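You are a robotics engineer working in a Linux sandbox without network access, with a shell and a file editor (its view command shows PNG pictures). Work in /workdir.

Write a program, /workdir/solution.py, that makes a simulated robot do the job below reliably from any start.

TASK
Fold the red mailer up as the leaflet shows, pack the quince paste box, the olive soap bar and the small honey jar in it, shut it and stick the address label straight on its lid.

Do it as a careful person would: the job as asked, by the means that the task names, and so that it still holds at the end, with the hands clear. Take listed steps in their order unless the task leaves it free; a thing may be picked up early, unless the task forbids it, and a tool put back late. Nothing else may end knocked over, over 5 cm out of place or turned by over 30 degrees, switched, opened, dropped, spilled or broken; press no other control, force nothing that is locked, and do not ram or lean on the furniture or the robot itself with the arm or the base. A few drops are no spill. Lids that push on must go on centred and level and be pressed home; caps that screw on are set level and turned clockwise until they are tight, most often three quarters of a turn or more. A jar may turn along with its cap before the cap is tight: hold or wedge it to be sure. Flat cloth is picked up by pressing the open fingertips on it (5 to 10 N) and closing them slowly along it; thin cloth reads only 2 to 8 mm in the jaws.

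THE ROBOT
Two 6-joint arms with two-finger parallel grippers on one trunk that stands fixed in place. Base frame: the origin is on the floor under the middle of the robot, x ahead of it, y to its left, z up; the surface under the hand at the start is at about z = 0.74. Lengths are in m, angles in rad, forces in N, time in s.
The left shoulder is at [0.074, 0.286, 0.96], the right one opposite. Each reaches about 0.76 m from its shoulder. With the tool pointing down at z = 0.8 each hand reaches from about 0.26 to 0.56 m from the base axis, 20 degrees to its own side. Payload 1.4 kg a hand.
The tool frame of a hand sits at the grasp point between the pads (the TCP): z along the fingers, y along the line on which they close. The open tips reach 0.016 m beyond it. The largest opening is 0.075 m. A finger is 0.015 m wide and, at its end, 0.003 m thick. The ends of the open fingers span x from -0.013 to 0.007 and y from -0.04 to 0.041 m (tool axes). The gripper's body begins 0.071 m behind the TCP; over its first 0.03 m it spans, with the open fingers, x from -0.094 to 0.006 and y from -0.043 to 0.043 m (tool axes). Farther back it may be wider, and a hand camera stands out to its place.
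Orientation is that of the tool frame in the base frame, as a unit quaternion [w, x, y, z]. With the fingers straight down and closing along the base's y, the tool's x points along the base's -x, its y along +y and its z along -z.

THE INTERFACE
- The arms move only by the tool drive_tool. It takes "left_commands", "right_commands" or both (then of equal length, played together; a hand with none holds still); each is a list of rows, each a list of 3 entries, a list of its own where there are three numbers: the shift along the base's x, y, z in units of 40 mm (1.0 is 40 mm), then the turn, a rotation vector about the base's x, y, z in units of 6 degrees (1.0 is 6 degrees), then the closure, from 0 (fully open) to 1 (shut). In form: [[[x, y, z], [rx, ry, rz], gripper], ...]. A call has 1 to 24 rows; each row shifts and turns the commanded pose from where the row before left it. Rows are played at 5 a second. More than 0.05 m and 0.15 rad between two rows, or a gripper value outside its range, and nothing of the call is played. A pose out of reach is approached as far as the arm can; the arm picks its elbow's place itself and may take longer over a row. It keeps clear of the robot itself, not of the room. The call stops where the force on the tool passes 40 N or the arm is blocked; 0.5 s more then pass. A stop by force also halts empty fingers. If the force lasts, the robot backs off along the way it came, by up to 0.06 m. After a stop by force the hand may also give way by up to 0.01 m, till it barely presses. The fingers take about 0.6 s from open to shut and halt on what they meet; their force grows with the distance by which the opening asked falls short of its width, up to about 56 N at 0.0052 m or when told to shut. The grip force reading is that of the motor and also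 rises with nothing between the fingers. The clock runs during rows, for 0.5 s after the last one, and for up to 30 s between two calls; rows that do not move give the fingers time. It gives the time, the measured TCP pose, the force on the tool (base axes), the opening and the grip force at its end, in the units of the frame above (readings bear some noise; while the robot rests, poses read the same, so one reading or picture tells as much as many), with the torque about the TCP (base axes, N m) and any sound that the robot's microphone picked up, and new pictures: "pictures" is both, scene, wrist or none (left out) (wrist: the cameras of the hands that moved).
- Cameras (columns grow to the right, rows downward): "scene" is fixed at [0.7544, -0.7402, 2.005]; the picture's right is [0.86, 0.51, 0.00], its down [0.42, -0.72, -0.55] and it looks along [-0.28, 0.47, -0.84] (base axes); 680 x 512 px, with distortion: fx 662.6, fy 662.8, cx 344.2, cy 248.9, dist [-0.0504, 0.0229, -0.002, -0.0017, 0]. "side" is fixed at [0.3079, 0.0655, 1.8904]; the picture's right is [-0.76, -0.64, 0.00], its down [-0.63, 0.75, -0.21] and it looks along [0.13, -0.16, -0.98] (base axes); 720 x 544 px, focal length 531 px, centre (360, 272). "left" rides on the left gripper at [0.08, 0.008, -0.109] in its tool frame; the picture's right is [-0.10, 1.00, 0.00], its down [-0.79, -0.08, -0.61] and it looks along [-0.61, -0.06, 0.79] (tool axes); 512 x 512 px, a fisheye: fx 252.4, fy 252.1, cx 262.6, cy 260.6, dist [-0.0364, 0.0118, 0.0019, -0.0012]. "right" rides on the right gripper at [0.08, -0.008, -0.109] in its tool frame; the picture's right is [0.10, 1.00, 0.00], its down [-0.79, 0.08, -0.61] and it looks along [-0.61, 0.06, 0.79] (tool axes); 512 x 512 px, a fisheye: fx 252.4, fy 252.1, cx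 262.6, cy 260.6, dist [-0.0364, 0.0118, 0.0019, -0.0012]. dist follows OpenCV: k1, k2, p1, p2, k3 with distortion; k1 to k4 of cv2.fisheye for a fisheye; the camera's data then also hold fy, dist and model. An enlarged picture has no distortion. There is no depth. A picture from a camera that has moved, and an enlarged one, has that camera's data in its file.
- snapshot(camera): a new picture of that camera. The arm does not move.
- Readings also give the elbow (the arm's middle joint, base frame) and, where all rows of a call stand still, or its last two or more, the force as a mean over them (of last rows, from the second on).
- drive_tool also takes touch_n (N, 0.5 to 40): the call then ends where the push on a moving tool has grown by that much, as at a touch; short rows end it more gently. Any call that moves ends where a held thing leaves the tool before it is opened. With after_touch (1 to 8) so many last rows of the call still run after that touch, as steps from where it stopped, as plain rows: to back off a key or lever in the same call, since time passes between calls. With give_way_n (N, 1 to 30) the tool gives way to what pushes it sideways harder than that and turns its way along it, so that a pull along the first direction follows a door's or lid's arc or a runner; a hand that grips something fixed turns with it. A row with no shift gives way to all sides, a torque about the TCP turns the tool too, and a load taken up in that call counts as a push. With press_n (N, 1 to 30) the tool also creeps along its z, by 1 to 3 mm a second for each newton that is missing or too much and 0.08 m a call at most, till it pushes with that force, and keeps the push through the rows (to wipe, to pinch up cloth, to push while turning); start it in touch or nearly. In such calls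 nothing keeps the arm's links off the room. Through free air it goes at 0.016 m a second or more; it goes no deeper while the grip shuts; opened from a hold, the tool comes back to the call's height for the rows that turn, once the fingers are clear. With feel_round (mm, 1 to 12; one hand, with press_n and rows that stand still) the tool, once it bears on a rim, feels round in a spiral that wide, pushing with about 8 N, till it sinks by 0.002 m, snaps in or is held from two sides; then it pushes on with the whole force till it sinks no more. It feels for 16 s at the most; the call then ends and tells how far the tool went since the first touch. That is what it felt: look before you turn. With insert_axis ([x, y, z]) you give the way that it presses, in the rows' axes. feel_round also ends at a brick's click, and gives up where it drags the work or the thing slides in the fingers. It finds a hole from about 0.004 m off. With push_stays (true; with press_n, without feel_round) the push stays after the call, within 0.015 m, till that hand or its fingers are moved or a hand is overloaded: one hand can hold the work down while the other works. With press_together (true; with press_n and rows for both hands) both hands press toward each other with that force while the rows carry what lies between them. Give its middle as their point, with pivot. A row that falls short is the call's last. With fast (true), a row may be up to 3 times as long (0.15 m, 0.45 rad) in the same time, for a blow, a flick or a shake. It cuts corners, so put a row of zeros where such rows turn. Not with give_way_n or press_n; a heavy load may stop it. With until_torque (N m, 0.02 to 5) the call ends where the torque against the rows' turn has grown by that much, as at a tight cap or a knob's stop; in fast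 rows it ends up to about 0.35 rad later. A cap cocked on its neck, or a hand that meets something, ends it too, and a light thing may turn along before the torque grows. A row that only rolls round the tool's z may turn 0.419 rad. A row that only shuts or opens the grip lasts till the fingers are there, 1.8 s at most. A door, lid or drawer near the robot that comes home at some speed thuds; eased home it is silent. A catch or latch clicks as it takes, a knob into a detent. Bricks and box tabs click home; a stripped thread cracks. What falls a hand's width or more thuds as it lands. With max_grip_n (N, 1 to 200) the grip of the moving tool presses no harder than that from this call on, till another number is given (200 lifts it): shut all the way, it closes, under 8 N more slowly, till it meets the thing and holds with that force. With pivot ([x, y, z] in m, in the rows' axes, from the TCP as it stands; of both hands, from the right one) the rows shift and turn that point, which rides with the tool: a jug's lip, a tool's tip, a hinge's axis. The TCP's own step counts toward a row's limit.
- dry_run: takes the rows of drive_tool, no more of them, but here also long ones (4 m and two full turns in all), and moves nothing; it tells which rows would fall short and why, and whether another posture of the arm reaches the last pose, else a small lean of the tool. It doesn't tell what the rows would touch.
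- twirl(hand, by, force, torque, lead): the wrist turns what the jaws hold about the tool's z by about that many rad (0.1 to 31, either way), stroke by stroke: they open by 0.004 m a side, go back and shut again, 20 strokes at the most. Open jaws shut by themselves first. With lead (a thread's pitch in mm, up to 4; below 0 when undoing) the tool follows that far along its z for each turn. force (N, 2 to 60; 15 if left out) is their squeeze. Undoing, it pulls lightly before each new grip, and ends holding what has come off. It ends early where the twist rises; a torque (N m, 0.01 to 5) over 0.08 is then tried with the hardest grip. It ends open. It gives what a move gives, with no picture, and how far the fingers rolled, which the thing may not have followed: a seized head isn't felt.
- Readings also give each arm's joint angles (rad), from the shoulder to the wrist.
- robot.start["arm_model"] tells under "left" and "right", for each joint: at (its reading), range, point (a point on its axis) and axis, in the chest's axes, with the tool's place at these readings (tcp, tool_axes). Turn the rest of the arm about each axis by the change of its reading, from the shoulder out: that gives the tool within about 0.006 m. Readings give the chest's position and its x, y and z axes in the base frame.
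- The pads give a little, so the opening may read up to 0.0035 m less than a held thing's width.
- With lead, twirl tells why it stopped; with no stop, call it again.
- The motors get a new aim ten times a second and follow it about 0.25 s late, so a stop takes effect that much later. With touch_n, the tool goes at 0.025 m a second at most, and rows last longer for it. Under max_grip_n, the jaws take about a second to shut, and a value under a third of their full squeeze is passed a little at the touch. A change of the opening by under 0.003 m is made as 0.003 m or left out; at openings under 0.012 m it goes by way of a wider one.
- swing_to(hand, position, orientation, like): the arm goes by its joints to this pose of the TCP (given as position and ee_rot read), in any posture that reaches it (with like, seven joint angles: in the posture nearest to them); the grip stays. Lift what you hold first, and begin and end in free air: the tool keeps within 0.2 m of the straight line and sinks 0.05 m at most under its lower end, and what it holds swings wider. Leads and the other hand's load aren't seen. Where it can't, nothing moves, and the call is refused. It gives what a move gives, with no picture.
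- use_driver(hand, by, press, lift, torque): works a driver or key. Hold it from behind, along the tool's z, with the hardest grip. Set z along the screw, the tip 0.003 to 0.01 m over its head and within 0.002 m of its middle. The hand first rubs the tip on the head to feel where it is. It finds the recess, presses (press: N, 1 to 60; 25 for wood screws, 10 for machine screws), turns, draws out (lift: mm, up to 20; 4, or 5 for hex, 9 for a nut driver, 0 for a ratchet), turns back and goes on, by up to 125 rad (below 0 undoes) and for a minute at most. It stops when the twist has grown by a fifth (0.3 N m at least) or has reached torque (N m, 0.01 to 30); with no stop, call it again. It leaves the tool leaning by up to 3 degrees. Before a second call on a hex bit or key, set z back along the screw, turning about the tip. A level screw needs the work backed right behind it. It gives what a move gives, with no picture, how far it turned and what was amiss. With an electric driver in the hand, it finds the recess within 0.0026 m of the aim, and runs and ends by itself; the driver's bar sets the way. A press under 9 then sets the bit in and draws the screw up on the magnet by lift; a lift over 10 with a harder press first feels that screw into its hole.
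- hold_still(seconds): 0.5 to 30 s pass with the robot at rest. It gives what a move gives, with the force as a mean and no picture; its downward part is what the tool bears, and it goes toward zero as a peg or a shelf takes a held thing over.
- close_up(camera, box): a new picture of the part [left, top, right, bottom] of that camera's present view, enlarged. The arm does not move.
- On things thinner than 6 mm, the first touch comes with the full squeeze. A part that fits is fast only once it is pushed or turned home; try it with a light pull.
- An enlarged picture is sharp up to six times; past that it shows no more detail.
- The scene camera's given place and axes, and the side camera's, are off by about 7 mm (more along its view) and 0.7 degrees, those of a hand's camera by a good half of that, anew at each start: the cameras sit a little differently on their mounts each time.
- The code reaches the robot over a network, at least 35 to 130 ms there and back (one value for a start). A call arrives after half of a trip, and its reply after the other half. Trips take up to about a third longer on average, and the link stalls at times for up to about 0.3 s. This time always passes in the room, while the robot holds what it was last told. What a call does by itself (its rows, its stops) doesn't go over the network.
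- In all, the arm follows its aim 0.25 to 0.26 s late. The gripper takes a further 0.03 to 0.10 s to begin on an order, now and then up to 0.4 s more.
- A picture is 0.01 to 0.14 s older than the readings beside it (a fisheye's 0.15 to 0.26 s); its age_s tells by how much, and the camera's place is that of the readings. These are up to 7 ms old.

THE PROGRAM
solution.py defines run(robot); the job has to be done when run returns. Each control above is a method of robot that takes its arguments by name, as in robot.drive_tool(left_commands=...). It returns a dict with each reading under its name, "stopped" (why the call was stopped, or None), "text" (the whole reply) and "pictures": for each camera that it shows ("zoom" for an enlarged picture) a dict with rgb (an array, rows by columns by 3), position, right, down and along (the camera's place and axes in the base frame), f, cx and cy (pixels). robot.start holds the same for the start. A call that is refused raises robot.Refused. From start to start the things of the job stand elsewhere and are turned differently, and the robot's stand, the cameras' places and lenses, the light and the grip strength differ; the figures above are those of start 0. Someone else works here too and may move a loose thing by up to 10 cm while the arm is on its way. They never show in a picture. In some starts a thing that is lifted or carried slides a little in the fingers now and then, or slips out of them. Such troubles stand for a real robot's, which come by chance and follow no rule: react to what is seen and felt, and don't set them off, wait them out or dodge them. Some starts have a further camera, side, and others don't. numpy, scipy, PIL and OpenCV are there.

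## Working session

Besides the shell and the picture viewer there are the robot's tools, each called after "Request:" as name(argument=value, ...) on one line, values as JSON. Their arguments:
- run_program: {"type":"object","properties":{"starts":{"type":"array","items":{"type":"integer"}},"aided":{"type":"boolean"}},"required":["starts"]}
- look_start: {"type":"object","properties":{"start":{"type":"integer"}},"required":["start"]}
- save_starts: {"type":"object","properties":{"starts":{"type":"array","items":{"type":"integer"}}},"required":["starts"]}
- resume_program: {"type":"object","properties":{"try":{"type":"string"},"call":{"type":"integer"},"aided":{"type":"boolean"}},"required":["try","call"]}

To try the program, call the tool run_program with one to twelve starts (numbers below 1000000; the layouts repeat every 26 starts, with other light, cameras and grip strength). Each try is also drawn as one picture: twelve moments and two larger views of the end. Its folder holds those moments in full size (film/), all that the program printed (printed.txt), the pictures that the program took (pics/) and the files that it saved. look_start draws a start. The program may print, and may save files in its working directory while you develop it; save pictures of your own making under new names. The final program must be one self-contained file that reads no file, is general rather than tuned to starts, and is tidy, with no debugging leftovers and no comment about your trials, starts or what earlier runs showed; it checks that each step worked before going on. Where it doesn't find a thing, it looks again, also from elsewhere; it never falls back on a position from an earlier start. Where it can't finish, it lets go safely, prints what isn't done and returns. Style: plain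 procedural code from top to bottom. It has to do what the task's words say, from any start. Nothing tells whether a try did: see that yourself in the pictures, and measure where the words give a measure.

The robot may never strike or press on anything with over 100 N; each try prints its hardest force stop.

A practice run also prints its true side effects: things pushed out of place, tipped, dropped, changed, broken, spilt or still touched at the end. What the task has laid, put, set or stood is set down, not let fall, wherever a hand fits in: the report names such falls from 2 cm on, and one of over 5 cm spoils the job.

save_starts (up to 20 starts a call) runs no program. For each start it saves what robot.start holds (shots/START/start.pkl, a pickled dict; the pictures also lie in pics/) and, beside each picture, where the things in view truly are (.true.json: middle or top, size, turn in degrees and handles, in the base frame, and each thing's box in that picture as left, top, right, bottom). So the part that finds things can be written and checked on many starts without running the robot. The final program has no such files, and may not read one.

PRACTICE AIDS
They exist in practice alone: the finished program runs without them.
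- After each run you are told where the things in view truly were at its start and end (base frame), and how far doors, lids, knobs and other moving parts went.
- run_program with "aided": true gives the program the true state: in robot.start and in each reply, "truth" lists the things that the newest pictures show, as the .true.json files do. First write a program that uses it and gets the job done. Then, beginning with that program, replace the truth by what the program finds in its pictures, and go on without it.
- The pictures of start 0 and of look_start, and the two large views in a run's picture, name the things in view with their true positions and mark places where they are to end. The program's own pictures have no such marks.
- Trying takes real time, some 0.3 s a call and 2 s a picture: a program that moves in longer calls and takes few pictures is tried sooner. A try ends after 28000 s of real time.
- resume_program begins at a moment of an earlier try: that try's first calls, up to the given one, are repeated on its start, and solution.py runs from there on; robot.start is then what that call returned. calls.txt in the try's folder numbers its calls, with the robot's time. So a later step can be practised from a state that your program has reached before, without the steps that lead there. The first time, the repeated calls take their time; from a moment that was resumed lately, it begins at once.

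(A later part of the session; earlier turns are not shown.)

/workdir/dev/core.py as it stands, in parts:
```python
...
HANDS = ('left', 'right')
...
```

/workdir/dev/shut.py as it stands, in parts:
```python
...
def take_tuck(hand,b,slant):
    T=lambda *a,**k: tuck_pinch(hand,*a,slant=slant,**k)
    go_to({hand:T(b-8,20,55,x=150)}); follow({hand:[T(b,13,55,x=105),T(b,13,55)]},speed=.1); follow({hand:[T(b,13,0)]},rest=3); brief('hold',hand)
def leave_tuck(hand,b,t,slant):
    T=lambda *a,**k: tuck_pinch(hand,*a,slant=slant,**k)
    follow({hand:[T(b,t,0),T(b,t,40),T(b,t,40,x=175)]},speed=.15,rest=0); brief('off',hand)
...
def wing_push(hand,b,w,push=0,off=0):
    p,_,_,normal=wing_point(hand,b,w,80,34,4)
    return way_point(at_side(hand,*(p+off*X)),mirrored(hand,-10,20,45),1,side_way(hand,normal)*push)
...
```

```bash
cd /workdir; cat dev/fold.py
```

```text
from dbg import *
MM=1e-3
def spot(x,y,z=0.0):
    B,o=S['box']; return o+B@vec(x,y,z)*MM
def held(yaw=0.0,lean=0.0,roll=0.0):
    return S['box'][0]@down(yaw,lean,roll)
def way(x,y,z=0.0): return S['box'][0]@vec(x,y,z)
def box_frame(x,y,yaw): return about(Z,yaw),vec(x,y,TABLE)
def box_pose():
    B,o=S['box']; return vec(o[0],o[1],np.degrees(np.arctan2(B[1,0],B[0,0])))
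PIV={'front wall':(0,-61.5),'back wall':(0,61.5),'left outer wall':(-98.3,0),'right outer wall':(98.3,0)}
def true_box():
    T=S['robot'].truth; m=T['red mailer']; n=m['n']; yaw=[m['yaw']]; c=np.array(m['centre'][:2])
    if all(k in T and T[k]['n']==n for k in('left outer wall','right outer wall')):
        d=np.array(T['right outer wall']['pivot'])-T['left outer wall']['pivot']; yaw+=[m['yaw']+wrap(np.degrees(np.arctan2(d[1],d[0]))-m['yaw'])]*2
    S['box']=box_frame(*c,np.mean(yaw))
def sb(tag,*h): st(tag,*h,frame=S['box'])
def closure(opening): return 1-opening/75.0
def corner(lean):
    return vec(np.interp(lean,[-4,4],[-0.009,0.006]),0,0.014)

def press_on(hand,x,y,R,opening=0.0,press=16.0,at=TIP,z=3.0,height=60):
    travel(hand,spot(x,y,height),R,closure(opening),at)
    follow({hand:[way_point(spot(x,y,z+15),at=at),way_point(spot(x,y,z+5),at=at),way_point(spot(x,y,z),at=at),way_point(push=-press*Z,at=at)]})
def let_go(hand,height=0.06,at=TIP):
    p,R=aimed(hand)
    follow({hand:[way_point(push=0*Z,at=at),way_point(p+R@at+height*Z,at=at)]},speed=.12,rest=0)
def drag(hand,target,at=TIP,press=9.0,lean=None):
    B0,o0=S['box']; start=box_pose(); p,R=aimed(hand); rel=B0.T@(p+R@at-o0); Rr=B0.T@R
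    d=np.array(target)-start; n=int(max(abs(d[2])/10,np.hypot(*d[:2])/.03))+1; path=[way_point(push=-press*Z,at=at)]
    for t in np.arange(1,n+1)/n:
        B,o=box_frame(*(start+t*d)); path.append(way_point(o+B@rel,B@Rr,push=-press*Z,at=at))
    follow({hand:path},speed=.1); S['box']=B,o

def lift_edge(hand,hinge,out,length,R,top=38,grip_n=9,press=20):
    side=np.sign(R[:,1]@out); axis=cross(out,Z); opening=min(length+0.010,0.075); gap=(opening-length)/2
    end=corner(np.degrees(np.arcsin(-R[2,0])))
    inner=end-side*(opening/2+0.0015)*Y
    pin=hinge-out*(gap+0.0015)+0.003*Z
    R0=about(axis,-2.3)@R
    travel(hand,pin+0.05*Z,R0,closure(opening/MM),inner)
    follow({hand:[way_point(pin+0.008*Z,at=inner)]},speed=.1); settle(hand)
    follow({hand:[way_point(pin,at=inner),way_point(push=-press*Z,at=inner+side*0.008*Y)]},speed=.04)
    inner=inner+side*gap/2*Y
    follow({hand:[way_point(pin,R0,1,at=inner)]},rest=3,max_grip_n=grip_n)
    follow({hand:[way_point(pin,about(axis,a)@R,push=-press*Z,at=inner) for a in (10,25,top)]},speed=.12); brief('rolled',hand)
    w=width(hand)
    follow({hand:[way_point(pin,about(axis,16)@R,push=-press*Z,at=inner),way_point(pin+0.002*Z,push=0*Z,at=inner)]},speed=.15)
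    follow({hand:[way_point(grip=0,at=inner),way_point(pin+0.02*Z,at=inner),way_point(pin+0.06*Z,R,at=inner)]},speed=.12,max_grip_n=200,rest=0)
    return w
def arc(hinge,out,r,a,R,moment=0.0,off=4.5,grip=1):
    t=np.radians(a); along=out*np.cos(t)+Z*np.sin(t); normal=Z*np.cos(t)-out*np.sin(t)
    p=hinge+0.0015*Z+(along*r-normal*off)*MM
    p[2]=max(p[2],TABLE+0.004)
    return way_point(p,R,grip,normal*moment/(r*MM))


def reach(hand,p,R,at=TIP):
    arm=S[hand]; seed=arm['at'].copy()
    d=p[:2]-arm['points'][0][:2]
    seed[:]=np.arctan2(d[1],d[0])*arm['axes'][0][2],0.5,1.4,1.2,1.57,0
    q,miss=solve_joints(arm,p-R@at,R,seed)
    return q if miss<1e-3 else None
def route(hand,p,R,grip=None,at=TIP):
    arm=S[hand]; q=reach(hand,p,R,at); p0,R0=aimed(hand); p0=p0+R0@at
    if q is None: q=solve_joints(arm,p-R@at,R)[0]; raise Trouble(f'unreachable {hand} {p*1000}')
    n=int(np.abs(q-arm['aim']).max()/0.4)+1
    return [way_point(p0+t*(p-p0),true_chain(arm,arm['aim']+t*(q-arm['aim']))[1] if t<1 else R,grip,0*Z,at) for t in np.arange(1,n+1)/n]
def travel(hand,p,R,grip=None,at=TIP,**options):
    return follow({hand:route(hand,p,R,grip,at)},speed=.22,rest=0,**options)
def azimuth(hand,p):
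    d=p[:2]-S[hand]['points'][0][:2]; return np.degrees(np.arctan2(d[1],d[0]))
def outward(hand,p,least=0.0):
    d=p[:2]-S[hand]['points'][0][:2]
    lean=np.clip((np.linalg.norm(d)-0.39)/0.0042,least,45)
    return down(azimuth(hand,p),lean),corner(lean)
OTHER=dict(left='right',right='left')
SIDE=dict(left=1,right=-1)
MIDDLE=vec(0,55,0)
CATCHES=[((205,-56.2),(0,1)),((128,158),(-.82,.57)),((82,266),(-1,0)),((-140,113),(.48,-.87)),((-205,56.2),(0,-1)),((-151.5,-90),(1,0)),((112,-121),(0,1))]
def balls(hand,q):
    p,R,points,_=true_chain(S[hand],q)
    on_tool=np.array([(-44,0,-90),(-25,0,-40),(-2,0,6),(80,0,-115),(-64,65,-45),(-64,-65,-45)])*MM
    return np.vstack([p+on_tool@R.T,points[3:],np.linspace(points[3],points[2],6)[1:]]),vec(30,18,5,28,10,10,62,47,50,30,30,30,30,45)*MM
def clearance(hand,q,other=None):
    a,ra=balls(hand,q); b,rb=balls(OTHER[hand],S[OTHER[hand]]['aim'] if other is None else other)
    return (np.linalg.norm(a[:,None]-b,axis=2)-ra[:,None]-rb).min()
def stroke_plan(hand,pivot,holder,point,inward,spin):
    """How far this hand can turn the blank by pulling one point of its rim round"""
    path=[]
    if (point-0.015*inward)[0]<0.345: return path
    for a in np.linspace(0,spin,int(abs(spin)/7)+2):
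        T=about(Z,a); p=pivot+T@(point-0.005*inward-pivot); R,at=outward(hand,p)
        q=reach(hand,p+0.01*Z,R,at)
        if p[0]<0.27 or q is None or clearance(hand,q,holder)<0.025 or (T@inward)@R[:,0]<-0.5: break
        path.append((a,p,R,T@inward))
    return path
def turn_blank(spin):
    pivot=spot(*MIDDLE); m=vec(np.sign(spin),1,1); hand='left' if spin>0 else 'right'
    R,at=outward(OTHER[hand],pivot,30); holder=reach(OTHER[hand],pivot,R,at)
    path=max([stroke_plan(hand,pivot,holder,spot(*(vec(x,y,0)*m)),way(*(vec(u,v,0)*m)),spin) for (x,y),(u,v) in CATCHES],key=len)
    print('stroke',hand,path[-1][0],path[0][1]*1000,path[-1][1]*1000)
    press_on(OTHER[hand],*MIDDLE[:2],R,0,4,at)
    _,p,Rp,inward=path[0]
    travel(hand,p-0.012*inward+0.06*Z,Rp,1)
    follow({hand:[way_point(p-0.012*inward+0.010*Z),way_point(p-0.012*inward+0.002*Z,push=-2*Z)]},speed=.1); sb('down',hand)
    follow({hand:[way_point(p+0.002*Z,R_,push=u*2-2*Z) for a,p,R_,u in path]},speed=.1); sb('pushed',hand,OTHER[hand])
    follow({hand:[way_point(tip(hand)-0.01*path[-1][3]+0.01*Z,push=0*Z),way_point(path[-1][1]+0.07*Z)],
            OTHER[hand]:[way_point(push=0*Z,at=at),way_point(pivot+0.07*Z,at=at)]},speed=.15,rest=0)
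    stow(*HANDS)
def shift_blank(move_by):
    c=spot(*MIDDLE,)+0.003*Z; hand='left' if c[1]+move_by[1]/2>0 else 'right'
    end=c+1.4*move_by; R,at=outward(hand,max(c,end,key=lambda p:np.linalg.norm(p[:2]-S[hand]['points'][0][:2])))
    press_on(hand,*MIDDLE[:2],R,0,4,at)
    follow({hand:[way_point(push=2.2*unit(move_by)-4*Z,at=at),way_point(end,at=at)]},speed=.08); sb('shifted',hand)
    follow({hand:[way_point(tip(hand,at),push=0*Z,at=at),way_point(tip(hand,at)+0.06*Z,at=at)]},rest=0)
    stow(hand)
def stow(*hands):
    follow({hand:route(hand,vec(.33,.3*SIDE[hand],.9),down(0)) for hand in hands},speed=.25,rest=0)
def place_blank(x,y,yaw):
    for i in range(8):
        true_box(); spin=wrap(yaw-box_pose()[2]); B,o=box_frame(x,y,yaw); d=o+B@MIDDLE*MM-spot(*MIDDLE); print('place',box_pose()*[1000,1000,1],d*1000)
        if np.linalg.norm(d)>(.015 if abs(spin)<5 else .03): shift_blank(d)
        elif abs(spin)>=5: turn_blank(spin)
        else: return
def brief(tag,hand):
    B,o=S['box']; print(tag,(B.T@(tip(hand)-o)*1000).round().astype(int),'e',(B.T@(pose(hand)[0]-aimed(hand)[0])*1000).round().astype(int),'w%.0f'%(width(hand)*1000),angles(),f'MISS{S["miss"]*1000:.0f}' if S.get('miss',0)>1e-3 else ''); S['miss']=0
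OUT=dict(left=-1,right=1)
def at_side(hand,s,y,z): return spot(OUT[hand]*s,y,z)
def mirrored(hand,yaw=0,lean=0,roll=0): return held(90+OUT[hand]*yaw,lean,OUT[hand]*roll)
def holder_point(hand,z,press=0.0,s=52,y=-4):
    return way_point(at_side(hand,s,y,z),mirrored(hand,-18,30,7),1,-press*Z,corner(30))
def hold_base(hand,press=14):
    w=holder_point(hand,110,s=62,y=-20); travel(hand,w['p'],w['R'],1,w['at'])
    follow({hand:[holder_point(hand,40,y=-8),holder_point(hand,12),holder_point(hand,5),holder_point(hand,5,press)]})
def leave_base(hand):
    follow({hand:[holder_point(hand,5),holder_point(hand,40,y=-8),holder_point(hand,110,s=62,y=-20),holder_point(hand,130,s=170,y=-25)]},speed=.15,rest=0)
def ear_point(hand,end,e,attitude,push=0,off=0,r=37,h=25,wall=86):
    t,w=np.radians([e,wall]); up=vec(0,end*np.cos(w),np.sin(w)); inward=vec(0,-end*np.sin(w),np.cos(w))
    along=X*np.cos(t)+inward*np.sin(t); n=inward*np.cos(t)-X*np.sin(t)
    p=vec(95,end*61.5,1.5)+h*up+r*along-(off+6)*n
    return way_point(at_side(hand,*p),mirrored(hand,*attitude),1,way(OUT[hand]*n[0],*n[1:])*push)
def ear_paths(hand,top=150):
    E=lambda *a,**k: ear_point(hand,*a,**k)
    W=lambda s,y,z,attitude: way_point(at_side(hand,s,y,z),mirrored(hand,*attitude),1,0*Z)
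    front=[W(135,-128,95,(-42,0,45)),W(118,-126,27,(-42,0,45)),E(-1,-30,(-45,0,45)),E(-1,-5,(-45,0,43)),E(-1,25,(-42,0,40),.3),E(-1,60,(-25,0,40),.5),E(-1,90,(-15,3,42),1),E(-1,120,(-10,5,37),1),E(-1,top,(-8,6,33),1)]
    over=[E(-1,120,(-10,5,37)),E(-1,90,(-12,5,42),off=8),W(135,-15,50,(-8,8,42)),W(175,0,70,(-5,15,45)),W(185,126,70,(-5,24,50))]
    back=[W(120,125,28,(-5,22,50)),E(1,-30,(-5,16,48)),E(1,-5,(-2,13,46)),E(1,25,(-2,8,42),.3),E(1,60,(-12,3,42),.5),E(1,90,(-25,0,43),1),E(1,120,(-40,3,42),1),E(1,top+9,(-52,5,42),1)]
    out=[E(1,120,(-40,0,42)),E(1,90,(-25,0,45),off=8),W(135,5,60,(-20,5,42)),W(200,0,95,(0,15,45))]
    return front,over,back,out
def fold_ears(hand):
    front,over,back,out=ear_paths(hand)
    travel(hand,front[0]['p'],front[0]['R'],1)
    follow({hand:front[:2]+front[1:]},speed=.12,rest=12); brief('front',hand)
    follow({hand:over+back[:1]},speed=.18,rest=0)
    follow({hand:back},speed=.12,rest=12); brief('back',hand)
    follow({hand:out},speed=.18,rest=0); brief('rel',hand)
def heading(degrees): return vec(np.cos(np.radians(degrees)),np.sin(np.radians(degrees)))
def side_point(outer,top,inner,r,off=4.5):
    n=heading(outer+top+inner+90)
    return vec(98.3,1.5)+63*heading(outer)+6.7*heading(outer+top)+r*heading(outer+top+inner)-off*n,n
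def fork(hand,s,z,opening,lean,roll,push=(0,0),y=-3):
    at=corner(lean)+OUT[hand]*opening/2*MM*Y
    return way_point(at_side(hand,s,y,z),mirrored(hand,0,lean,roll),closure(opening),way(OUT[hand]*push[0],0,push[1]),at)
def curl_point(outer,curl,r,off):
    top=np.interp(curl,[0,60,180],[0,12,90]); return side_point(outer,top,curl-top,r,off)
def straddle(hand,outer,curl,r,d,lean=25):
    p,n=curl_point(outer,curl,r,2.5); m=heading(outer+90); q=vec(98.3,1.5)+d*heading(outer)-3.0*m
    inner=(45+1.0*curl)/r; arm=(p-(98.3,1.5))@heading(outer+curl)
    support=max(0,(170-inner*arm)/d); gap=q-p
    return fork(hand,*p,np.linalg.norm(gap),lean,np.clip(np.degrees(np.arctan2(-gap[1],gap[0])),6,58),inner*n+support*m)
def side_paths(hand):
    F=lambda *a,**k: fork(hand,*a,**k)
    under=[F(241,4,0,15,45),F(220,4,0,15,45)]
    lift=[F(*curl_point(o,c,r,4.5)[0],w,25,roll,curl_point(o,c,r,4.5)[1]*m) for o,c,r,w,roll,m in[(8,20,48,0,50,.5),(25,28,40,0,55,1.2),(45,34,39,0,55,1.2),(65,36,39,0,48,1.3),(66,36,39,64,48,1.3)]]
    curl=[straddle(hand,*x) for x in[(82,40,41,45),(92,52,42,45),(92,75,42,42),(91,100,42,40),(90,125,41,37),(89,150,40,33),(89,168,38,29)]]
    return under,lift,curl
def carry(x,y,yaw):
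    stow('right')
    travel('left',spot(0,-61.5,100),held(0,15),closure(40)); follow({'left':[way_point(spot(0,-61.5,33))]},speed=.1); settle('left')
    move('left',grip=1,max_grip_n=15,rest=3); brief('pinch','left')
    start=box_pose(); d=vec(x,y,yaw)-start; path=[]
    for t in np.linspace(0,1,10)[1:]:
        S['box']=box_frame(*(start+t*d)); path.append(way_point(spot(0,-61.5,33),held(0,15)))
    follow({'left':path},speed=.15); settle('left'); brief('turned','left')
    move('left',grip=closure(30),max_grip_n=200); move('left',spot(0,-70,120)); true_box()
    stow('left')
def lift_sides():
    for hand in HANDS:
        lift_edge(hand,at_side(hand,168,-5,0),way(OUT[hand],0),.0603,mirrored(hand,0,30)); true_box()
        travel(hand,at_side(hand,200,-20,120),mirrored(hand,0,20,30),1)
def roll_side(hand):
    under,lift,curl=side_paths(hand); o=OTHER[hand]
    w=fork(hand,250,50,0,15,45); travel(hand,w['p'],w['R'],1,w['at']); follow({hand:[fork(hand,243,12,0,15,45)]},speed=.15,rest=0)
    follow({hand:under},speed=.05,rest=0)
    follow({hand:lift[:-1]},speed=.12,rest=0); brief('lift',hand)
    lag=0*Z
    for w in lift[-1:]+curl:
        follow({hand:[{**w,'p':w['p']+lag}]},speed=.07,late=True)
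        e=tip(hand,w['at'])-w['p']; lag=np.clip(lag-0.7*e,-.015,.015); brief(f"curl {(S['box'][0].T@e*1000).round()}",hand)
def lid_chain(B,lid,tk,d,roll,m=0):
    p=vec(61.5,1.5)+63*heading(B)+119.7*heading(B+lid)+(55.7-d)*heading(B+lid+tk); n=heading(B+lid+tk+90); p=p-4.5*n
    return way_point(spot(0,p[0],max(p[1],4)),held(0,0,-roll),1,way(0,*n)*m)
def wall_angle(hand,hinge,out):
    d=tip(hand)-hinge-0.0015*Z; return np.degrees(np.arctan2(d[2],d@out)+0.0045/np.hypot(d[2],d@out))
def overbend(hand,hinge,out,R,top):
    a=top-6
    for i in range(6):
        follow({hand:[arc(hinge,out,52,a,R,.75)]},speed=.08,rest=5)
        now=wall_angle(hand,hinge,out); print('  bend',round(a),round(now),angles().split('box')[0]); a=min(a+0.7*max(0,top-now),top+25)
def back_wall():
    press_on('right',0,-42,held(0,0,52),z=5)
    h,u=spot(0,61.5),way(0,1)
    P=lambda r,a,roll,m=0: arc(h,u,r,a,held(0,0,-roll),m)
    follow({'left':[way_point(spot(0,315,50),held(0,0,-45),1),P(250,3,45)]},speed=.15,rest=0)
    follow({'left':[P(248,0,45),P(230,0,45)]},speed=.05,rest=0)
    follow({'left':[lid_chain(*x) for x in[(5,5,20,14,52,.5),(15,13,22,28,60,1),(35,28,20,28,60,1.5),(55,43,20,28,60,2),(68,53,20,28,55,2)]]},speed=.12,rest=0); brief('s1','left')
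    follow({'left':[lid_chain(*x) for x in[(55,43,20,28,60),(35,28,20,28,65),(20,15,18,28,65)]]+[P(130,16,65)]},speed=.2,rest=0)
    follow({'left':[P(52,18,65),P(52,40,65,.15),P(52,65,60,.25),P(52,90,50,.35),P(52,110,42,.5),P(52,130,35,.6)]},speed=.1,rest=0)
    overbend('left',h,u,held(0,0,-30),166)
    follow({'left':[P(52,115,40),P(52,90,50),P(52,60,60),P(100,40,60)]},speed=.15,rest=0); brief('rel','left')
    let_go('right',.03); true_box()
    travel('right',spot(25,-140,50),held(0,0,45),1)
def front_wall():
    follow({'left':[way_point(spot(-40,200,110),held(0,10,-45)),way_point(spot(-150,170,210),held(0,25,-10)),way_point(spot(-150,-25,210),held(0,25,10)),way_point(spot(-50,-20,70))]},speed=.22,rest=0)
    press_on('left',-50,20,held(0,25,12),at=corner(25),height=30); brief('hold','left')
    h,u=spot(25,-61.5),way(0,-1)
    P=lambda r,a,roll,m=0: arc(h,u,r,a,held(0,0,roll),m)
    follow({'right':[way_point(spot(25,-140,50),held(0,0,45),1),P(75,10,45)]},speed=.15,rest=0)
    follow({'right':[P(73,0,45),P(54,0,45)]},speed=.05,rest=0)
    follow({'right':[P(53,20,50,.1),P(52,40,55,.15),P(52,65,55,.25),P(52,90,55,.3),P(52,110,55,.4),P(52,130,55,.45)]},speed=.1,rest=0)
    overbend('right',h,u,held(0,0,50),170)
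    follow({'right':[P(52,120,50),P(52,90,50),P(60,60,45),P(100,60,45)]},speed=.15,rest=0); brief('rel','right')
    follow({'left':[way_point(push=0*Z),way_point(spot(-50,10,25)),way_point(spot(-50,-10,110))]},speed=.15,rest=0); true_box()
def seat_ears(hand):
    travel(hand,at_side(hand,95,0,100),mirrored(hand,0,30,5),closure(45))
    for end,R in((1,mirrored(hand,0,30,5)),(-1,mirrored(hand,0,15,12))):
        P=lambda y,z,opening=None,push=0*Z: way_point(at_side(hand,95,end*y,z),R,opening if opening is None else closure(opening),push)
        follow({hand:[P(30,65),P(30,40)]},speed=.1,rest=0)
        follow({hand:[P(30,40,0)]},rest=3,max_grip_n=6); brief('ear',hand)
        follow({hand:[P(24,29,push=way(0,-end,-4))]},speed=.04,rest=10); brief('seated',hand)
        follow({hand:[P(24,29,45)]},speed=.05,rest=2,max_grip_n=200); brief('open',hand)
    follow({hand:[P(10,100)]},speed=.15,rest=0)
def clicks(): return sum(l.count('click') for l in S['reading']['text'].split('\n') if l.startswith('heard'))
def lock_side(hand):
    F=lambda *a,**k: fork(hand,*a,**k)
    follow({hand:[F(68,36,34,25,6),F(68,5,34,25,4,(0,-8))],OTHER[hand]:[holder_point(OTHER[hand],5,9)]},speed=.05,rest=2); brief('low',hand)
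    follow({hand:[F(70,5,32,25,4),F(90,5,9,25,0),way_point(grip=1)]},speed=.05,rest=4); brief('foot',hand)
    follow({hand:[F(87,5,16,25,0),F(87,22,16,25,0)]},speed=.05,rest=1); brief('up',hand)
    move(hand,grip=1,rest=4); brief('full',hand)
    follow({hand:[way_point(push=-16*Z)]},rest=6,max_grip_n=7); brief('drag',hand)
    follow({hand:[way_point(push=0*Z),way_point(grip=closure(26))]},rest=2,max_grip_n=200)
    R=mirrored(hand,0,25,0); P=lambda z,push=0,g=None: way_point(at_side(hand,93,0,z),R,g,-push*Z,corner(25))
    follow({hand:[P(20),P(85)]},speed=.1,rest=0); follow({hand:[P(80,0,1)]},rest=3); brief('over',hand)
    follow({hand:[P(67),P(67,20)]},speed=.05,rest=3); brief('press',hand)
    follow({hand:[P(67),P(110)]},speed=.1,rest=0)
```

```bash
cd /workdir; cat dev/shut.py; cat dev/dbg.py; cat dev/dry.py; cat dev/d4.py; cat solution.py
```

```text
from fold import *
SLOTS={'quince paste box':('left',(-43,4),90,32,45,18,8),'olive soap bar':('left',(26,-18),0,10,42,18,8),'small honey jar':('right',(36,28),90,40,44,38,14)}
def margin(hand,p,R,at=TIP):
    q=reach(hand,p,R,at); return -1 if q is None else np.minimum(q-S[hand]['low'],S[hand]['high']-q).min()
def pack(name,centre,yaw):
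    hand,(x,y),slot_yaw,lean,wide,tall,grip_n=SLOTS[name]; at=corner(lean); z=max(4,tall-24)*MM
    p=vec(*centre[:2],TABLE+z)
    yaws=[yaw,yaw+180] if tall<30 else [azimuth(hand,p)]
    R=max([down(a,lean) for a in yaws],key=lambda R:margin(hand,p,R,at)); p=p-R[:,0]*vec(1,1,0)*-0.004
    travel(hand,p+.08*Z,R,0,at); follow({hand:[way_point(p+.03*Z,at=at)]},rest=0); settle(hand)
    follow({hand:[way_point(p,at=at)]},speed=.06); follow({hand:[way_point(grip=1,at=at)]},rest=4,max_grip_n=grip_n); brief('grip',hand)
    follow({hand:[way_point(p+.10*Z,at=at)]},rest=0,carrying=True)
    R=held(slot_yaw,lean); p=spot(x,y,3)+z*Z-R[:,0]*vec(1,1,0)*-0.004
    travel(hand,at_side(hand,225,-35,115),R,at=at,carrying=True)
    follow({hand:[way_point(spot(x,min(y,0)-10,110),at=at)]},speed=.15,rest=0,carrying=True)
    follow({hand:[way_point(p+.06*Z,at=at),way_point(p+.03*Z,at=at)]},speed=.08,rest=0,carrying=True); settle(hand)
    follow({hand:[way_point(p,at=at),way_point(push=-1.5*Z,at=at)]},speed=.04,rest=2); brief('set',hand)
    follow({hand:[way_point(grip=closure(wide+8),push=0*Z,at=at)]},rest=2,max_grip_n=200)
    follow({hand:[way_point(p+.04*Z,at=at),way_point(spot(x,min(y,0)-10,110),at=at),way_point(at_side(hand,225,-35,115),at=at)]},rest=0)
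def lid_axes(b):
    """along the lid from its hinge, and its inner normal, at b degrees from shut"""
    return vec(0,*heading(180-b)),vec(0,*heading(270-b))
HINGE=vec(0,62.5,64.5)
def wing_point(hand,b,w,r,d,off=0):
    along,inner=lid_axes(b); c,s=heading(w); out=c*X+s*inner; normal=c*inner-s*X
    return HINGE+87*X+r*along+d*out-off*normal,along,out,normal
def side_way(hand,v): return way(OUT[hand]*v[0],*v[1:])
def go_to(points): follow({h:route(h,w['p'],w['R'],w['grip'],w['at']) for h,w in points.items()},speed=.22,rest=0)
def wing_pinch(hand,b,w,opening,back=0,moment=0,slant=50,r=82,d=38):
    p,along,out,normal=wing_point(hand,b,w,r,d); c,s=heading(slant); axis=c*along+s*out
    R=tool_axes(side_way(hand,-axis),side_way(hand,normal))
    if R[:,0]@side_way(hand,out)<0: R=R@about(Z,180)
    return way_point(at_side(hand,*(p+back*out)),R,closure(opening),0*Z,twist=moment*cross(side_way(hand,out),side_way(hand,normal)))
def rim_point(hand,s,z,push=(0,0)):
    return way_point(at_side(hand,s,-28,z),mirrored(hand,0,18,55),closure(40),way(OUT[hand]*push[0],0,push[1]),corner(18)+OUT[hand]*20*MM*Y)
def hold_rim(hand):
    go_to({hand:rim_point(hand,150,110)}); follow({hand:[rim_point(hand,90,95),rim_point(hand,86,66),rim_point(hand,82,60),rim_point(hand,82,60,(0,-16))]},speed=.1); brief('hold',hand)
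def leave_rim(hand):
    follow({hand:[rim_point(hand,83,61),rim_point(hand,100,85),rim_point(hand,170,110)]},speed=.15,rest=0)
def tuck_pinch(hand,b,t,opening,back=0,slant=70,moment=0,press=0,a=38,x=55):
    hinge=HINGE+119.7*lid_axes(b)[0]; out,normal=lid_axes(b-t); c,s=heading(slant); axis=c*out+s*X
    R=tool_axes(side_way(hand,-axis),side_way(hand,normal))
    if R[:,0]@side_way(hand,s*out-c*X)<0: R=R@about(Z,180)
    return way_point(at_side(hand,*(hinge+a*out+x*X+back*axis)),R,closure(opening),-press*Z,twist=moment*way(1,0))
def take_tuck(hand,b,slant):
    T=lambda *a,**k: tuck_pinch(hand,*a,slant=slant,**k)
    go_to({hand:T(b-8,20,55,x=150)}); follow({hand:[T(b,13,55,x=105),T(b,13,55)]},speed=.1); follow({hand:[T(b,13,0)]},rest=3); brief('hold',hand)
def leave_tuck(hand,b,t,slant):
    T=lambda *a,**k: tuck_pinch(hand,*a,slant=slant,**k)
    follow({hand:[T(b,t,0),T(b,t,40),T(b,t,40,x=175)]},speed=.15,rest=0); brief('off',hand)
def crease_lid(hand):
    T=lambda *a,**k: tuck_pinch(hand,*a,slant=55,**k)
    take_tuck(hand,95,55)
    follow({hand:[T(b,t,0,press=2) for b,t in((80,13),(65,13),(50,13),(35,10),(25,6),(14,0))]},speed=.15,rest=20); brief('lowered',hand)
    follow({hand:[T(30,10,0)]},speed=.15,rest=0)
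    leave_tuck(hand,50,13,55)
def crease_wing(hand,b):
    W=lambda *a,**k: wing_pinch(hand,*a,**k)
    go_to({hand:W(b,0,55,70)}); follow({hand:[W(b,0,55)]},speed=.1); follow({hand:[W(b,0,0)]},rest=3); brief('pinch',hand)
    follow({hand:[W(a,0,0) for a in np.linspace(b,85,4)[1:]]},speed=.15); brief('lifted',hand); true_box()
    hold_rim(OTHER[hand])
    follow({hand:[W(86,w,0,0,.2) for w in(15,30,50,70,90,110,125,135)]},speed=.18,rest=20); brief('turned',hand)
    follow({hand:[W(85,w,0) for w in (115,95,78)]},speed=.18,rest=0)
    leave_rim(OTHER[hand])
    follow({hand:[W(72,78,0),W(72,78,30),W(72,78,30,45),W(75,55,30,80)]},speed=.15,rest=0); brief('off',hand)
def crease_tuck(hand):
    T=lambda *a,**k: tuck_pinch(hand,*a,**k)
    take_tuck(hand,68,70)
    follow({hand:[T(b,t,0,moment=.25,press=3) for b,t in((78,25),(88,45),(92,68),(92,84))]},speed=.15,rest=15); brief('turned',hand)
    follow({hand:[T(82,62,0,press=2)]},speed=.15,rest=0)
    leave_tuck(hand,70,46,70)
def wing_push(hand,b,w,push=0,off=0):
    p,_,_,normal=wing_point(hand,b,w,80,34,4)
    return way_point(at_side(hand,*(p+off*X)),mirrored(hand,-10,20,45),1,side_way(hand,normal)*push)
def tuck_wings():
    go_to({h:wing_push(h,67,76,0,45) for h in HANDS})
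    for steps in([(67,76,0,5),(67,96,.5)],[(60,96,.5),(50,94,.5)],[(50,90,0,45)]):
        follow(both(wing_push,steps),speed=.06,rest=3); brief('wings','left')
def back_stop(z,y=68,press=0,s=0):
    return way_point(spot(s,y,z),held(180,38,-22),1,-press*Z,corner(38))
def tuck_push(hand,b,t,a,off=0,push=0,opening=50,x=15):
    along,inner=lid_axes(b); out,normal=lid_axes(b-t); p=HINGE+119.7*along+x*X+a*out-(1.5+off)*normal
    return way_point(at_side(hand,*p),held(0,25,20),closure(opening),side_way(hand,push*unit(HINGE+x*X-p)),corner(25)-opening/2*MM*Y)
def shut_lid(hand):
    K=lambda *a,**k: tuck_push(hand,*a,**k)
    go_to({'right':back_stop(120,85,s=150)}); follow({'right':[back_stop(40,80),back_stop(6,72),back_stop(2,68,10)]},speed=.1); brief('stop','right')
    go_to({hand:K(56,45,40,25,x=120)}); follow({hand:[K(56,45,40,15)]},speed=.15)
    for x in[(44,48,40),(40,70,38,0,3),(40,92,36,0,6),(36,114,34,0,7),(22,112,32,0,7)]:
        follow({hand:[K(*x)]},speed=.06); brief('tuck',hand)
import pickle, time, copy, os
from core import *
np.set_printoptions(precision=1,suppress=True,linewidth=220)
class Spy:
    def __init__(s,robot,n0=0): s._r=robot; s.n=n0; s.log=[]; s.start=robot.start; s.Refused=robot.Refused; s.truth={}; s.t0=time.time(); s.note(robot.start)
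    def note(s,r):
        for t in r.get('truth',[]): s.truth[t['name'].replace('red mailer ','')]=dict(t,n=s.n)
    def __getattr__(s,k):
        f=getattr(s._r,k)
        def g(**a):
            r=f(**a); s.n+=1; s.note(r); r.pop('truth',None)
            s.log.append(dict(n=s.n,call=k,r={x:y for x,y in r.items() if x!='pictures'},arms={h:{x:np.copy(S[h][x]) for x in('aim','sent','way','push','trim')} for h in HANDS if h in S}))
            if r.get('stopped'): print('  !! call',s.n,'stopped',r['stopped'])
            for line in r.get('text','').split('\n'):
                if 'out of reach' in line and k!='dry_run': print('  !! call',s.n,line[:260])
            for line in r.get('text','').split('\n'):
                if k in('drive_tool','hold_still') and not line.startswith(('left','right','chest','time','stopped')) and line.strip(): print('  ~~ call',s.n,line[:150])
            return r
        return g
def begin(robot,ck=None,n=None):
    if ck:
        d=pickle.load(open(ck,'rb')); S.update(d); S['robot']=Spy(robot,n or d['n']); S['reading']={**S['reading'],**robot.start}
    else:
        S['robot']=Spy(robot); S['reading']=robot.start; S['start']=robot.start
        for h in HANDS: S[h]=new_arm(robot.start,h)
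def ck(name):
    d={k:v for k,v in S.items() if k!='robot'}; d['n']=S['robot'].n
    pickle.dump(d,open(f'ck_{name}.pkl','wb')); print(f'== ck {name} call {d["n"]} t={S["reading"].get("time_s")} real={time.time()-S["robot"].t0:.0f}')
def end(): pickle.dump(S['robot'].log,open('log.pkl','wb'))
SH=dict(zip(['front wall','back wall','left front ear','right front ear','left back ear','right back ear','left outer wall','left wall top','left inner wall','right outer wall','right wall top','right inner wall','lid','left lid wing','right lid wing','tuck flap'],'F B lf rf lb rb LO LT LI RO RT RI lid lw rw tk'.split()))
def angles():
    T=S['robot'].truth; n=max([t['n'] for t in T.values()]+[0]); s=' '.join(f"{v}={T[k]['now']:.0f}" for k,v in SH.items() if k in T and T[k]['n']==n and abs(T[k]['now'])>0.5)
    m=T.get('red mailer')
    return s+(f" box{(np.array(m['centre'])*1000).round().astype(int).tolist()} y{m['yaw']:.0f} t{m['tilt']}" if m else '')
def st(tag,*hands,frame=None):
    s=f'[{S["robot"].n}] {tag}:'
    for h in hands:
        p,R=pose(h); a=aimed(h)[0]; B,o=frame if frame else (np.eye(3),np.zeros(3))
        s+=f' {h[0]} {B.T@(tip(h)-o)*1000} e{B.T@(p-a)*1000} r{B.T@np.degrees(turn_of(R@aimed(h)[1].T))} F{B.T@force(h)} w{width(h)*1000:.1f}'
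    print(' '.join(s.split()),angles(),f'MISS{S["miss"]*1000:.0f}' if S.get('miss',0)>1e-3 else ''); S['miss']=0
def zoom(cam,p,half):
    c=S['start']['pictures'][cam]; v=np.array(p)-c['position']; z=v@c['along']; u=v@c['right']/z*c['f']+c['cx']; w=v@c['down']/z*c['f']+c['cy']; hw=half/z*c['f']
    H,W=c['rgb'].shape[:2]
    return S['robot'].close_up(camera=cam,box=[max(0,int(u-hw*1.33)),max(0,int(w-hw)),min(W,int(u+hw*1.33)),min(H,int(w+hw))])
def main(f):
    def run(robot):
        try: f(robot)
        except (Balked,Trouble) as e:
            import traceback; print(''.join(traceback.format_tb(e.__traceback__)[1:3]),repr(e))
        finally: end(); ck('z')
    return run
def setup6(robot):
    begin(robot); E=pickle.load(open('/workdir/dev/err6.pkl','rb'))
    for h in HANDS: S[h]['errors']=E[h]; S[h]['goal']=pose(h)
"""offline dry run: plays step functions on an ideal robot and reports clearances to the panels"""
import sys; sys.path.insert(0,'/workdir/dev')
import core, fold, geom, pickle
from fold import *
from geom import frames, pdist, PAN
F2=geom.FING[::5]; B2=geom.BODY[::3]
WR=np.vstack([geom.hull_cloud([(-44+35*np.cos(a),35*np.sin(a),z) for a in np.arange(8)*np.pi/4 for z in(-190,-230)],12)])
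ANG={}; LIM=[15]; SKIP=set(); rec={h:[] for h in HANDS}; _order=core.order
def order(arm,goal,push,twist):
    q=_order(arm,goal,push,twist); rec[arm['hand']].append((arm['aim'].copy(),S['miss'])); S['miss']=0; return q
def send(orders,grips,**o):
    B,org=S['box']; T=frames(ANG); import traceback; fr=[f for f in traceback.extract_stack()[:-1] if f.name not in('follow','move','travel','<module>')]
    tag=f'{fr[-1].name}:{fr[-1].lineno}' if fr else 'top'
    for h in orders:
        arm=S[h]; worst={}; n=len(rec[h])
        for i,(q,miss) in enumerate(rec[h]):
            p,R=true_chain(arm,q)[:2]; w=75*(1-grips[h][min(i,len(grips[h])-1)])
            C=np.vstack([F2+[0,w/2,0],F2*[1,-1,1]-[0,w/2,0],B2,WR]); P=((C*MM@R.T+p-org)@B)/MM
            vals={k:pdist(P,k,T)[0] for k in PAN if k not in SKIP and k!='base'}; vals={k:(d.min(),C[d.argmin()]) for k,d in vals.items()}
            cam=p+R@vec(.08,0,-.115)
            vals['arms']=(clearance(h,q)/MM-8,None); vals['miss']=(LIM[0]-(miss>1e-3)*(LIM[0]+miss/MM),None)
            if cam[2]<.94: vals['cam']=(cam[0]/MM-195,None)
            for k,(d,c) in vals.items():
                if d<LIM[0] and d<worst.get(k,(99,))[0]: worst[k]=d,i,c
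        print(f'{tag} {h[0]} n{n}',' '.join(f"{k}={d:.0f}#{i}"+('' if c is None else '@'+','.join(str(int(x)) for x in c)) for k,(d,i,c) in worst.items()))
        rec[h].clear(); arm['sent']=orders[h][-1]; arm['grip']=grips[h][-1]
        q=np.zeros(7); q[JOINTS]=arm['aim']; S['reading'][h+'_joint angles']=q
core.order=order; core.send=send
for name in('true_box','brief','settle','sb'): setattr(fold,name,lambda *a,**k:None)
fold.angles=lambda:''
def setup(x,y,yaw,start=6):
    st=pickle.load(open(f'/workdir/shots/{start}/start.pkl','rb')); S['reading']=dict(st); S['miss']=0
    for h in HANDS: S[h]=new_arm(st,h)
    S['box']=box_frame(x,y,yaw)
def put(hand,p,R,grip=1,at=TIP):
    arm=S[hand]; q=reach(hand,p,R,at); arm.update(aim=q,sent=q,goal=(p-R@at,R),grip=grip); r=np.zeros(7); r[JOINTS]=q; S['reading'][hand+'_joint angles']=r
def state(**a): ANG.update(a)
from dry import *
import shut, geom
from shut import *
base=dict(F=90,B=90,lf=90,lb=90,rf=90,rb=90,LO=90,LT=90,LI=90,RO=90,RT=90,RI=90,lw=85,rw=85)
for n in('brief','settle','true_box'): setattr(shut,n,lambda *a,**k:None)
setup(float(sys.argv[1]),float(sys.argv[2]),float(sys.argv[3])); state(**base); state(lid=-5,tk=13,lw=0,rw=0); LIM[0]=14
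SKIP.update(['tk','lid','lw','rw'])
stow(*HANDS); crease_lid('left'); crease_wing('left',51); crease_wing('right',67); stow('right'); crease_tuck('left'); SKIP.clear(); state(lid=23,tk=45,lw=77,rw=77); tuck_wings(); state(lid=38,lw=88,rw=88); shut_lid('left')
S['box']=box_frame(0,0,0)
for b,t,a in[(56,45,40),(44,48,40),(40,70,38),(40,92,36),(36,114,34),(22,112,32)]: print(b,t,'=',geom.near(tuck_push('left',b,t,a),dict(base,lid=90-b,tk=t,lw=88,rw=88),lim=12))
print('=',geom.near(back_stop(2),dict(base,lid=38),lim=12))
import sys
sys.path.insert(0,'/workdir/dev')
from shut import *
@main
def run(robot):
    begin(robot,'/workdir/runs/061_start6/ck_l.pkl'); true_box()
    hold_rim('right'); true_box(); crease_wing('left'); leave_rim('right'); true_box()
    hold_rim('left'); true_box(); crease_wing('right'); leave_rim('left'); true_box(); stow('right'); ck('m'); hold_tuck('left'); crease_tuck('left'); true_box(); ck('n'); shut_lid('left'); ck('o')
```

```bash
cd /workdir/dev; python - <<'E'
import re
s=open('shut.py').read()
s=s.replace("def wing_push(","def both(f,steps): return {hand:[f(hand,*x) for x in steps] for hand in HANDS}\ndef wing_push(")
s=s.replace("slant=55,**k","slant=65,**k").replace("take_tuck(hand,95,55)","take_tuck(hand,95,65)").replace("leave_tuck(hand,50,13,55)","leave_tuck(hand,50,13,65)")
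open('shut.py','w').write(s)
E
python d4.py .405 .03 -92; cat geom.py
```

```text
stow:119 l n6 
stow:119 r n3 
go_to:28 l n12 
take_tuck:47 l n7 
take_tuck:47 l n1 
crease_lid:54 l n13 miss=-12#12 cam=6#12
crease_lid:55 l n2 miss=-7#0 cam=12#0
leave_tuck:50 l n8 
go_to:28 l n21 
crease_wing:59 l n4 
crease_wing:59 l n1 
crease_wing:60 l n6 
go_to:28 r n8 
hold_rim:37 r n10 RO=5#6@-1,20,0 rf=7#6@6,20,5 RT=1#6@-2,20,5 RI=1#6@-4,20,8
crease_wing:62 l n20 
crease_wing:63 l n9 
leave_rim:39 r n7 rf=7#2@6,20,5 RO=5#0@6,-20,12 RT=1#2@-2,20,5 RI=1#2@-4,20,8
crease_wing:65 l n9 
go_to:28 r n15 
crease_wing:59 r n4 
crease_wing:59 r n1 
crease_wing:60 r n3 
go_to:28 l n9 
hold_rim:37 l n10 LO=5#6@-1,-20,0 lf=7#6@6,-20,5 LT=1#6@-2,-20,5 LI=1#6@-4,-20,8
crease_wing:62 r n20 
crease_wing:63 r n9 
leave_rim:39 l n7 lf=6#2@6,-20,5 LO=4#2@-11,-20,3 LT=0#2@-10,-20,6 LI=1#2@-6,-20,8
crease_wing:65 r n9 
stow:119 r n10 cam=10#3
go_to:28 l n6 
take_tuck:47 l n7 
take_tuck:47 l n1 
crease_tuck:69 l n9 
crease_tuck:70 l n2 
leave_tuck:50 l n6 
go_to:28 l n6 
go_to:28 r n10 
tuck_wings:79 l n6 lw=-1#4@3,-2,8
tuck_wings:79 r n6 rw=-1#4@4,5,2
tuck_wings:79 l n3 lw=-1#0@-11,-6,1
tuck_wings:79 r n3 rw=-1#1@-13,5,1
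tuck_wings:79 l n4 lw=1#0@-6,-1,14
tuck_wings:79 r n4 rw=0#0@-4,1,14
go_to:28 r n12 
shut_lid:87 r n13 lid=-1#9@-2,0,-44 tk=-1#12@-61,31,-166 rw=-1#11@-13,24,-152 B=-1#10@-10,0,-8
go_to:28 l n15 
shut_lid:88 l n4 
shut_lid:90 l n4 tk=-1#2@4,-25,5 lid=6#3@4,27,14 arms=10#3
shut_lid:90 l n2 lid=1#0@6,29,8 tk=-1#1@6,26,-8 arms=-2#1
shut_lid:90 l n2 lid=-1#1@-10,31,0 tk=-1#1@-6,25,-13 arms=-14#1
shut_lid:90 l n2 lid=-1#0@-3,31,-1 tk=-1#1@-2,-25,-56 arms=-25#1
shut_lid:90 l n3 lid=-1#0@-6,34,-13 tk=-1#1@-15,31,-40 arms=-30#1
56 45 = tk:-1@[6,-28,14]
44 48 = tk:-1@[6,-28,14]
40 70 = lid:7@[6,25,14] tk:-1@[6,-25,14]
40 92 = lid:6@[6,25,14] tk:-1@[6,-25,14]
36 114 = lid:9@[6,25,14] tk:-1@[6,-25,14]
22 112 = lid:2@[6,25,14] tk:-1@[6,-25,14]
= base:2@[6,4,9] B:-1@[-8,3,13] lid:-1@[-44,-14,-40] tk:-1@[-58,23,-190] rw:-1@[-13,11,-153] table:1
"""offline: hand cloud against box panels (box frame, mm)"""
import numpy as np, cv2
from core import *
from scipy.spatial import ConvexHull
def mir(p): return [(-x,y) for x,y in p]
EAR=[(95,66),(147.5,66),(151.5,70),(151.5,106.5),(127.6,119.7),(95,122)]
WING=[(87,127),(96,128.8),(116,142.7),(130,160.3),(140.3,177.5),(140.3,218.2),(87,237)]
# name: parent, hinge point, outward dir, polygon (flat coords)
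PAN={'base':(None,None,None,[(-98.3,-61.5),(98.3,-61.5),(98.3,61.5),(-98.3,61.5)]),
 'F':('base',(0,-61.5),(0,-1),[(-95,-61.5),(95,-61.5),(95,-124.4),(-95,-124.4)]),
 'B':('base',(0,61.5),(0,1),[(-95,61.5),(95,61.5),(95,124.6),(-95,124.6)]),
 'lid':('B',(0,124.6),(0,1),[(-87.5,124.6),(87.5,124.6),(87.5,244.3),(-87.5,244.3)]),
 'tk':('lid',(0,244.3),(0,1),[(-82,244.3),(82,244.3),(82,280),(76,294),(62,300),(-62,300),(-76,294),(-82,280)])}
for s,a,A in((1,'r','R'),(-1,'l','L')):
    m=lambda P,e=1:[(s*x,e*y) for x,y in P]
    PAN[a+'f']=('F',(s*95,0),(s,0),m(EAR,-1)); PAN[a+'b']=('B',(s*95,0),(s,0),m(EAR)); PAN[a+'w']=('lid',(s*87,0),(s,0),m(WING))
    PAN[A+'O']=('base',(s*98.3,0),(s,0),m([(98.3,-62.4),(161.3,-62.4),(161.3,62.4),(98.3,62.4)]))
    PAN[A+'T']=(A+'O',(s*161.3,0),(s,0),m([(161.3,-58.4),(168,-58.4),(168,58.4),(161.3,58.4)]))
    PAN[A+'I']=(A+'T',(s*168,0),(s,0),m([(168,-58.4),(228.3,-55),(231.5,-43),(231.5,43),(228.3,55),(168,58.4)]))
def frames(ang):
    T={'base':(np.eye(3),np.zeros(3))}
    for k,(par,h,u,_) in PAN.items():
        if par:
            R0,t0=T[par]; r=about(np.cross([*u,0],Z),ang.get(k,0)); h=vec(*h,1.5); T[k]=R0@r,t0+R0@(h-r@h)
    return T
def hull_cloud(V,step=2.0):
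    V=np.array(V,float); H=ConvexHull(V); P=[]
    for a,b,c in V[H.simplices]:
        n=int(max(np.linalg.norm(a-b),np.linalg.norm(a-c),np.linalg.norm(b-c))/step)+1
        i,j=np.mgrid[:n+1,:n+1].reshape(2,-1); k=i+j<=n; P.append(a+np.outer(i[k]/n,b-a)+np.outer(j[k]/n,c-a))
    P=np.vstack(P); return P[np.unique((P/step*1.5).round().astype(int),axis=0,return_index=True)[1]]
SEC=[(14,-9,6,3),(8,-9,6,4.5),(-40,-60,6,15),(-55,-97,6,20),(-71,-100,6,22)]
sec=lambda z,a,b,t:[(x,y,z) for x in(a,b) for y in(0,t)]
FING=np.vstack([hull_cloud(sec(*SEC[i])+sec(*SEC[i+1]),1.5 if i<2 else 3) for i in range(4)])
BODY=np.vstack([hull_cloud([(x,y,z) for x in(-94,6) for y in(-43,43) for z in(-71,-101)],4),hull_cloud([(x,y,z) for x in(-75,-13) for y in(-31,31) for z in(-101,-190)],6),
   hull_cloud([(x,y,z) for x in(62,100) for y in(-22,22) for z in(-100,-140)],5),hull_cloud([(x,y,z) for x in(-13,80) for y in(-8,8) for z in(-140,-150)],6)])
def cloud(w=0): return np.vstack([FING+[0,w/2,0],FING*[1,-1,1]-[0,w/2,0],BODY])
def pdist(P,k,T):
    R,t=T[k]; q=(P-t)@R; poly=np.array(PAN[k][3],float); c=poly.mean(0); d=np.full(len(q),-1e9)
    for a,b in zip(poly,np.roll(poly,-1,0)):
        n=unit([b[1]-a[1],a[0]-b[0]]); n=n*np.sign(n@(a-c)); d=np.maximum(d,(q[:,:2]-a)@n)
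    e=abs(q[:,2]-1.5)-1.5
    return np.where((d<0)&(e<0),np.maximum(d,e),np.hypot(np.maximum(d,0),np.maximum(e,0))),q
def placed(wp,w=None):
    """way point (base frame = box frame at identity) -> cloud in mm"""
    w=75*(1-wp['grip']) if w is None else w; C=cloud(w); return (C-wp['at']*1000)@wp['R'].T+(wp['p']-[0,0,TABLE])*1000,C
def near(wp,ang,lim=8,skip=()):
    P,C=placed(wp); T=frames(ang); out=[]
    for k in PAN:
        if k in skip: continue
        d,q=pdist(P,k,T); i=d.argmin()
        if d[i]<lim: out.append(f'{k}:{d[i]:.0f}@{C[i].round().astype(int).tolist()}'.replace(' ',''))
    if P[:,2].min()<lim: out.append(f'table:{P[:,2].min():.0f}')
    return ' '.join(out)
def between(a,b,t):
    R=turn(t*turn_of(b['R']@a['R'].T))@a['R']; pa=a['p']+a['R']@(b['at']-a['at'])
    return dict(p=pa+t*(b['p']-pa),R=R,at=b['at'],grip=a['grip']+t*(b['grip']-a['grip']))
def draw(items,out,views=((0,0),(90,0),(0,90)),K=1.3,c=(60,20,70),size=330):
    rows=[]
    for wps,ang in items:
        T=frames(ang); row=[]
        for az,el in views:
            V=about(X,el)@about(Z,-az); im=np.full((size,size,3),255,np.uint8)
            px=lambda P:((((P-c)@V.T)[:,[0,2]]*[K,-K])+size/2).round().astype(np.int32)
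            for wp in wps:
                P,_=placed(wp); u=px(P); u=u[(u>=0).all(1)&(u<size).all(1)]; im[u[:,1],u[:,0]]=(150,150,150)
            for k in PAN:
                R,t=T[k]; cv2.polylines(im,[px(np.c_[PAN[k][3],np.full(len(PAN[k][3]),1.5)]@R.T+t)],True,(0,0,220),1,cv2.LINE_AA)
            row.append(np.pad(im,((1,1),(1,1),(0,0))))
        rows.append(np.vstack(row))
    cv2.imwrite(out,np.hstack(rows))
import pickle, fold
def setup(x=.46,y=.12,yaw=-90):
    st6=pickle.load(open('/workdir/shots/6/start.pkl','rb'))
    for h in HANDS: S[h]=new_arm(st6,h)
    S['C']=fold.box_frame(x,y,yaw); S['box']=fold.box_frame(0,0,0)
def world(wp):
    B,o=S['C']; return o+B@(wp['p']-[0,0,TABLE]),B@wp['R']
def ik(hand,wp):
    p,R=world(wp); arm=S[hand]; d=p[:2]-arm['points'][0][:2]
    seed=vec(np.arctan2(d[1],d[0])*arm['axes'][0][2],0.5,1.4,1.2,1.57,0)
    return solve_joints(arm,p-R@wp['at'],R,seed)
def arm_ok(hand,wp,other=None):
    q,miss=ik(hand,wp); arm=S[hand]; p,R=world(wp); cam=p+R@(vec(.08,0,-.115)-wp['at'])
    m=np.minimum(q-arm['low'],arm['high']-q); s=f'j{m.argmin()+1}:{np.degrees(m.min()):.0f}' if m.min()<.25 else ''
    if miss>1e-3: s+=f' MISS{miss*1000:.0f}'
    if cam[0]<.22 and cam[2]<.93: s+=f' cam{cam[0]*1000:.0f}'
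    if other is not None:
        c=fold.clearance(hand,q,ik(fold.OTHER[hand],other)[0])
        if c<.04: s+=f' arms{c*1000:.0f}'
    return s
```

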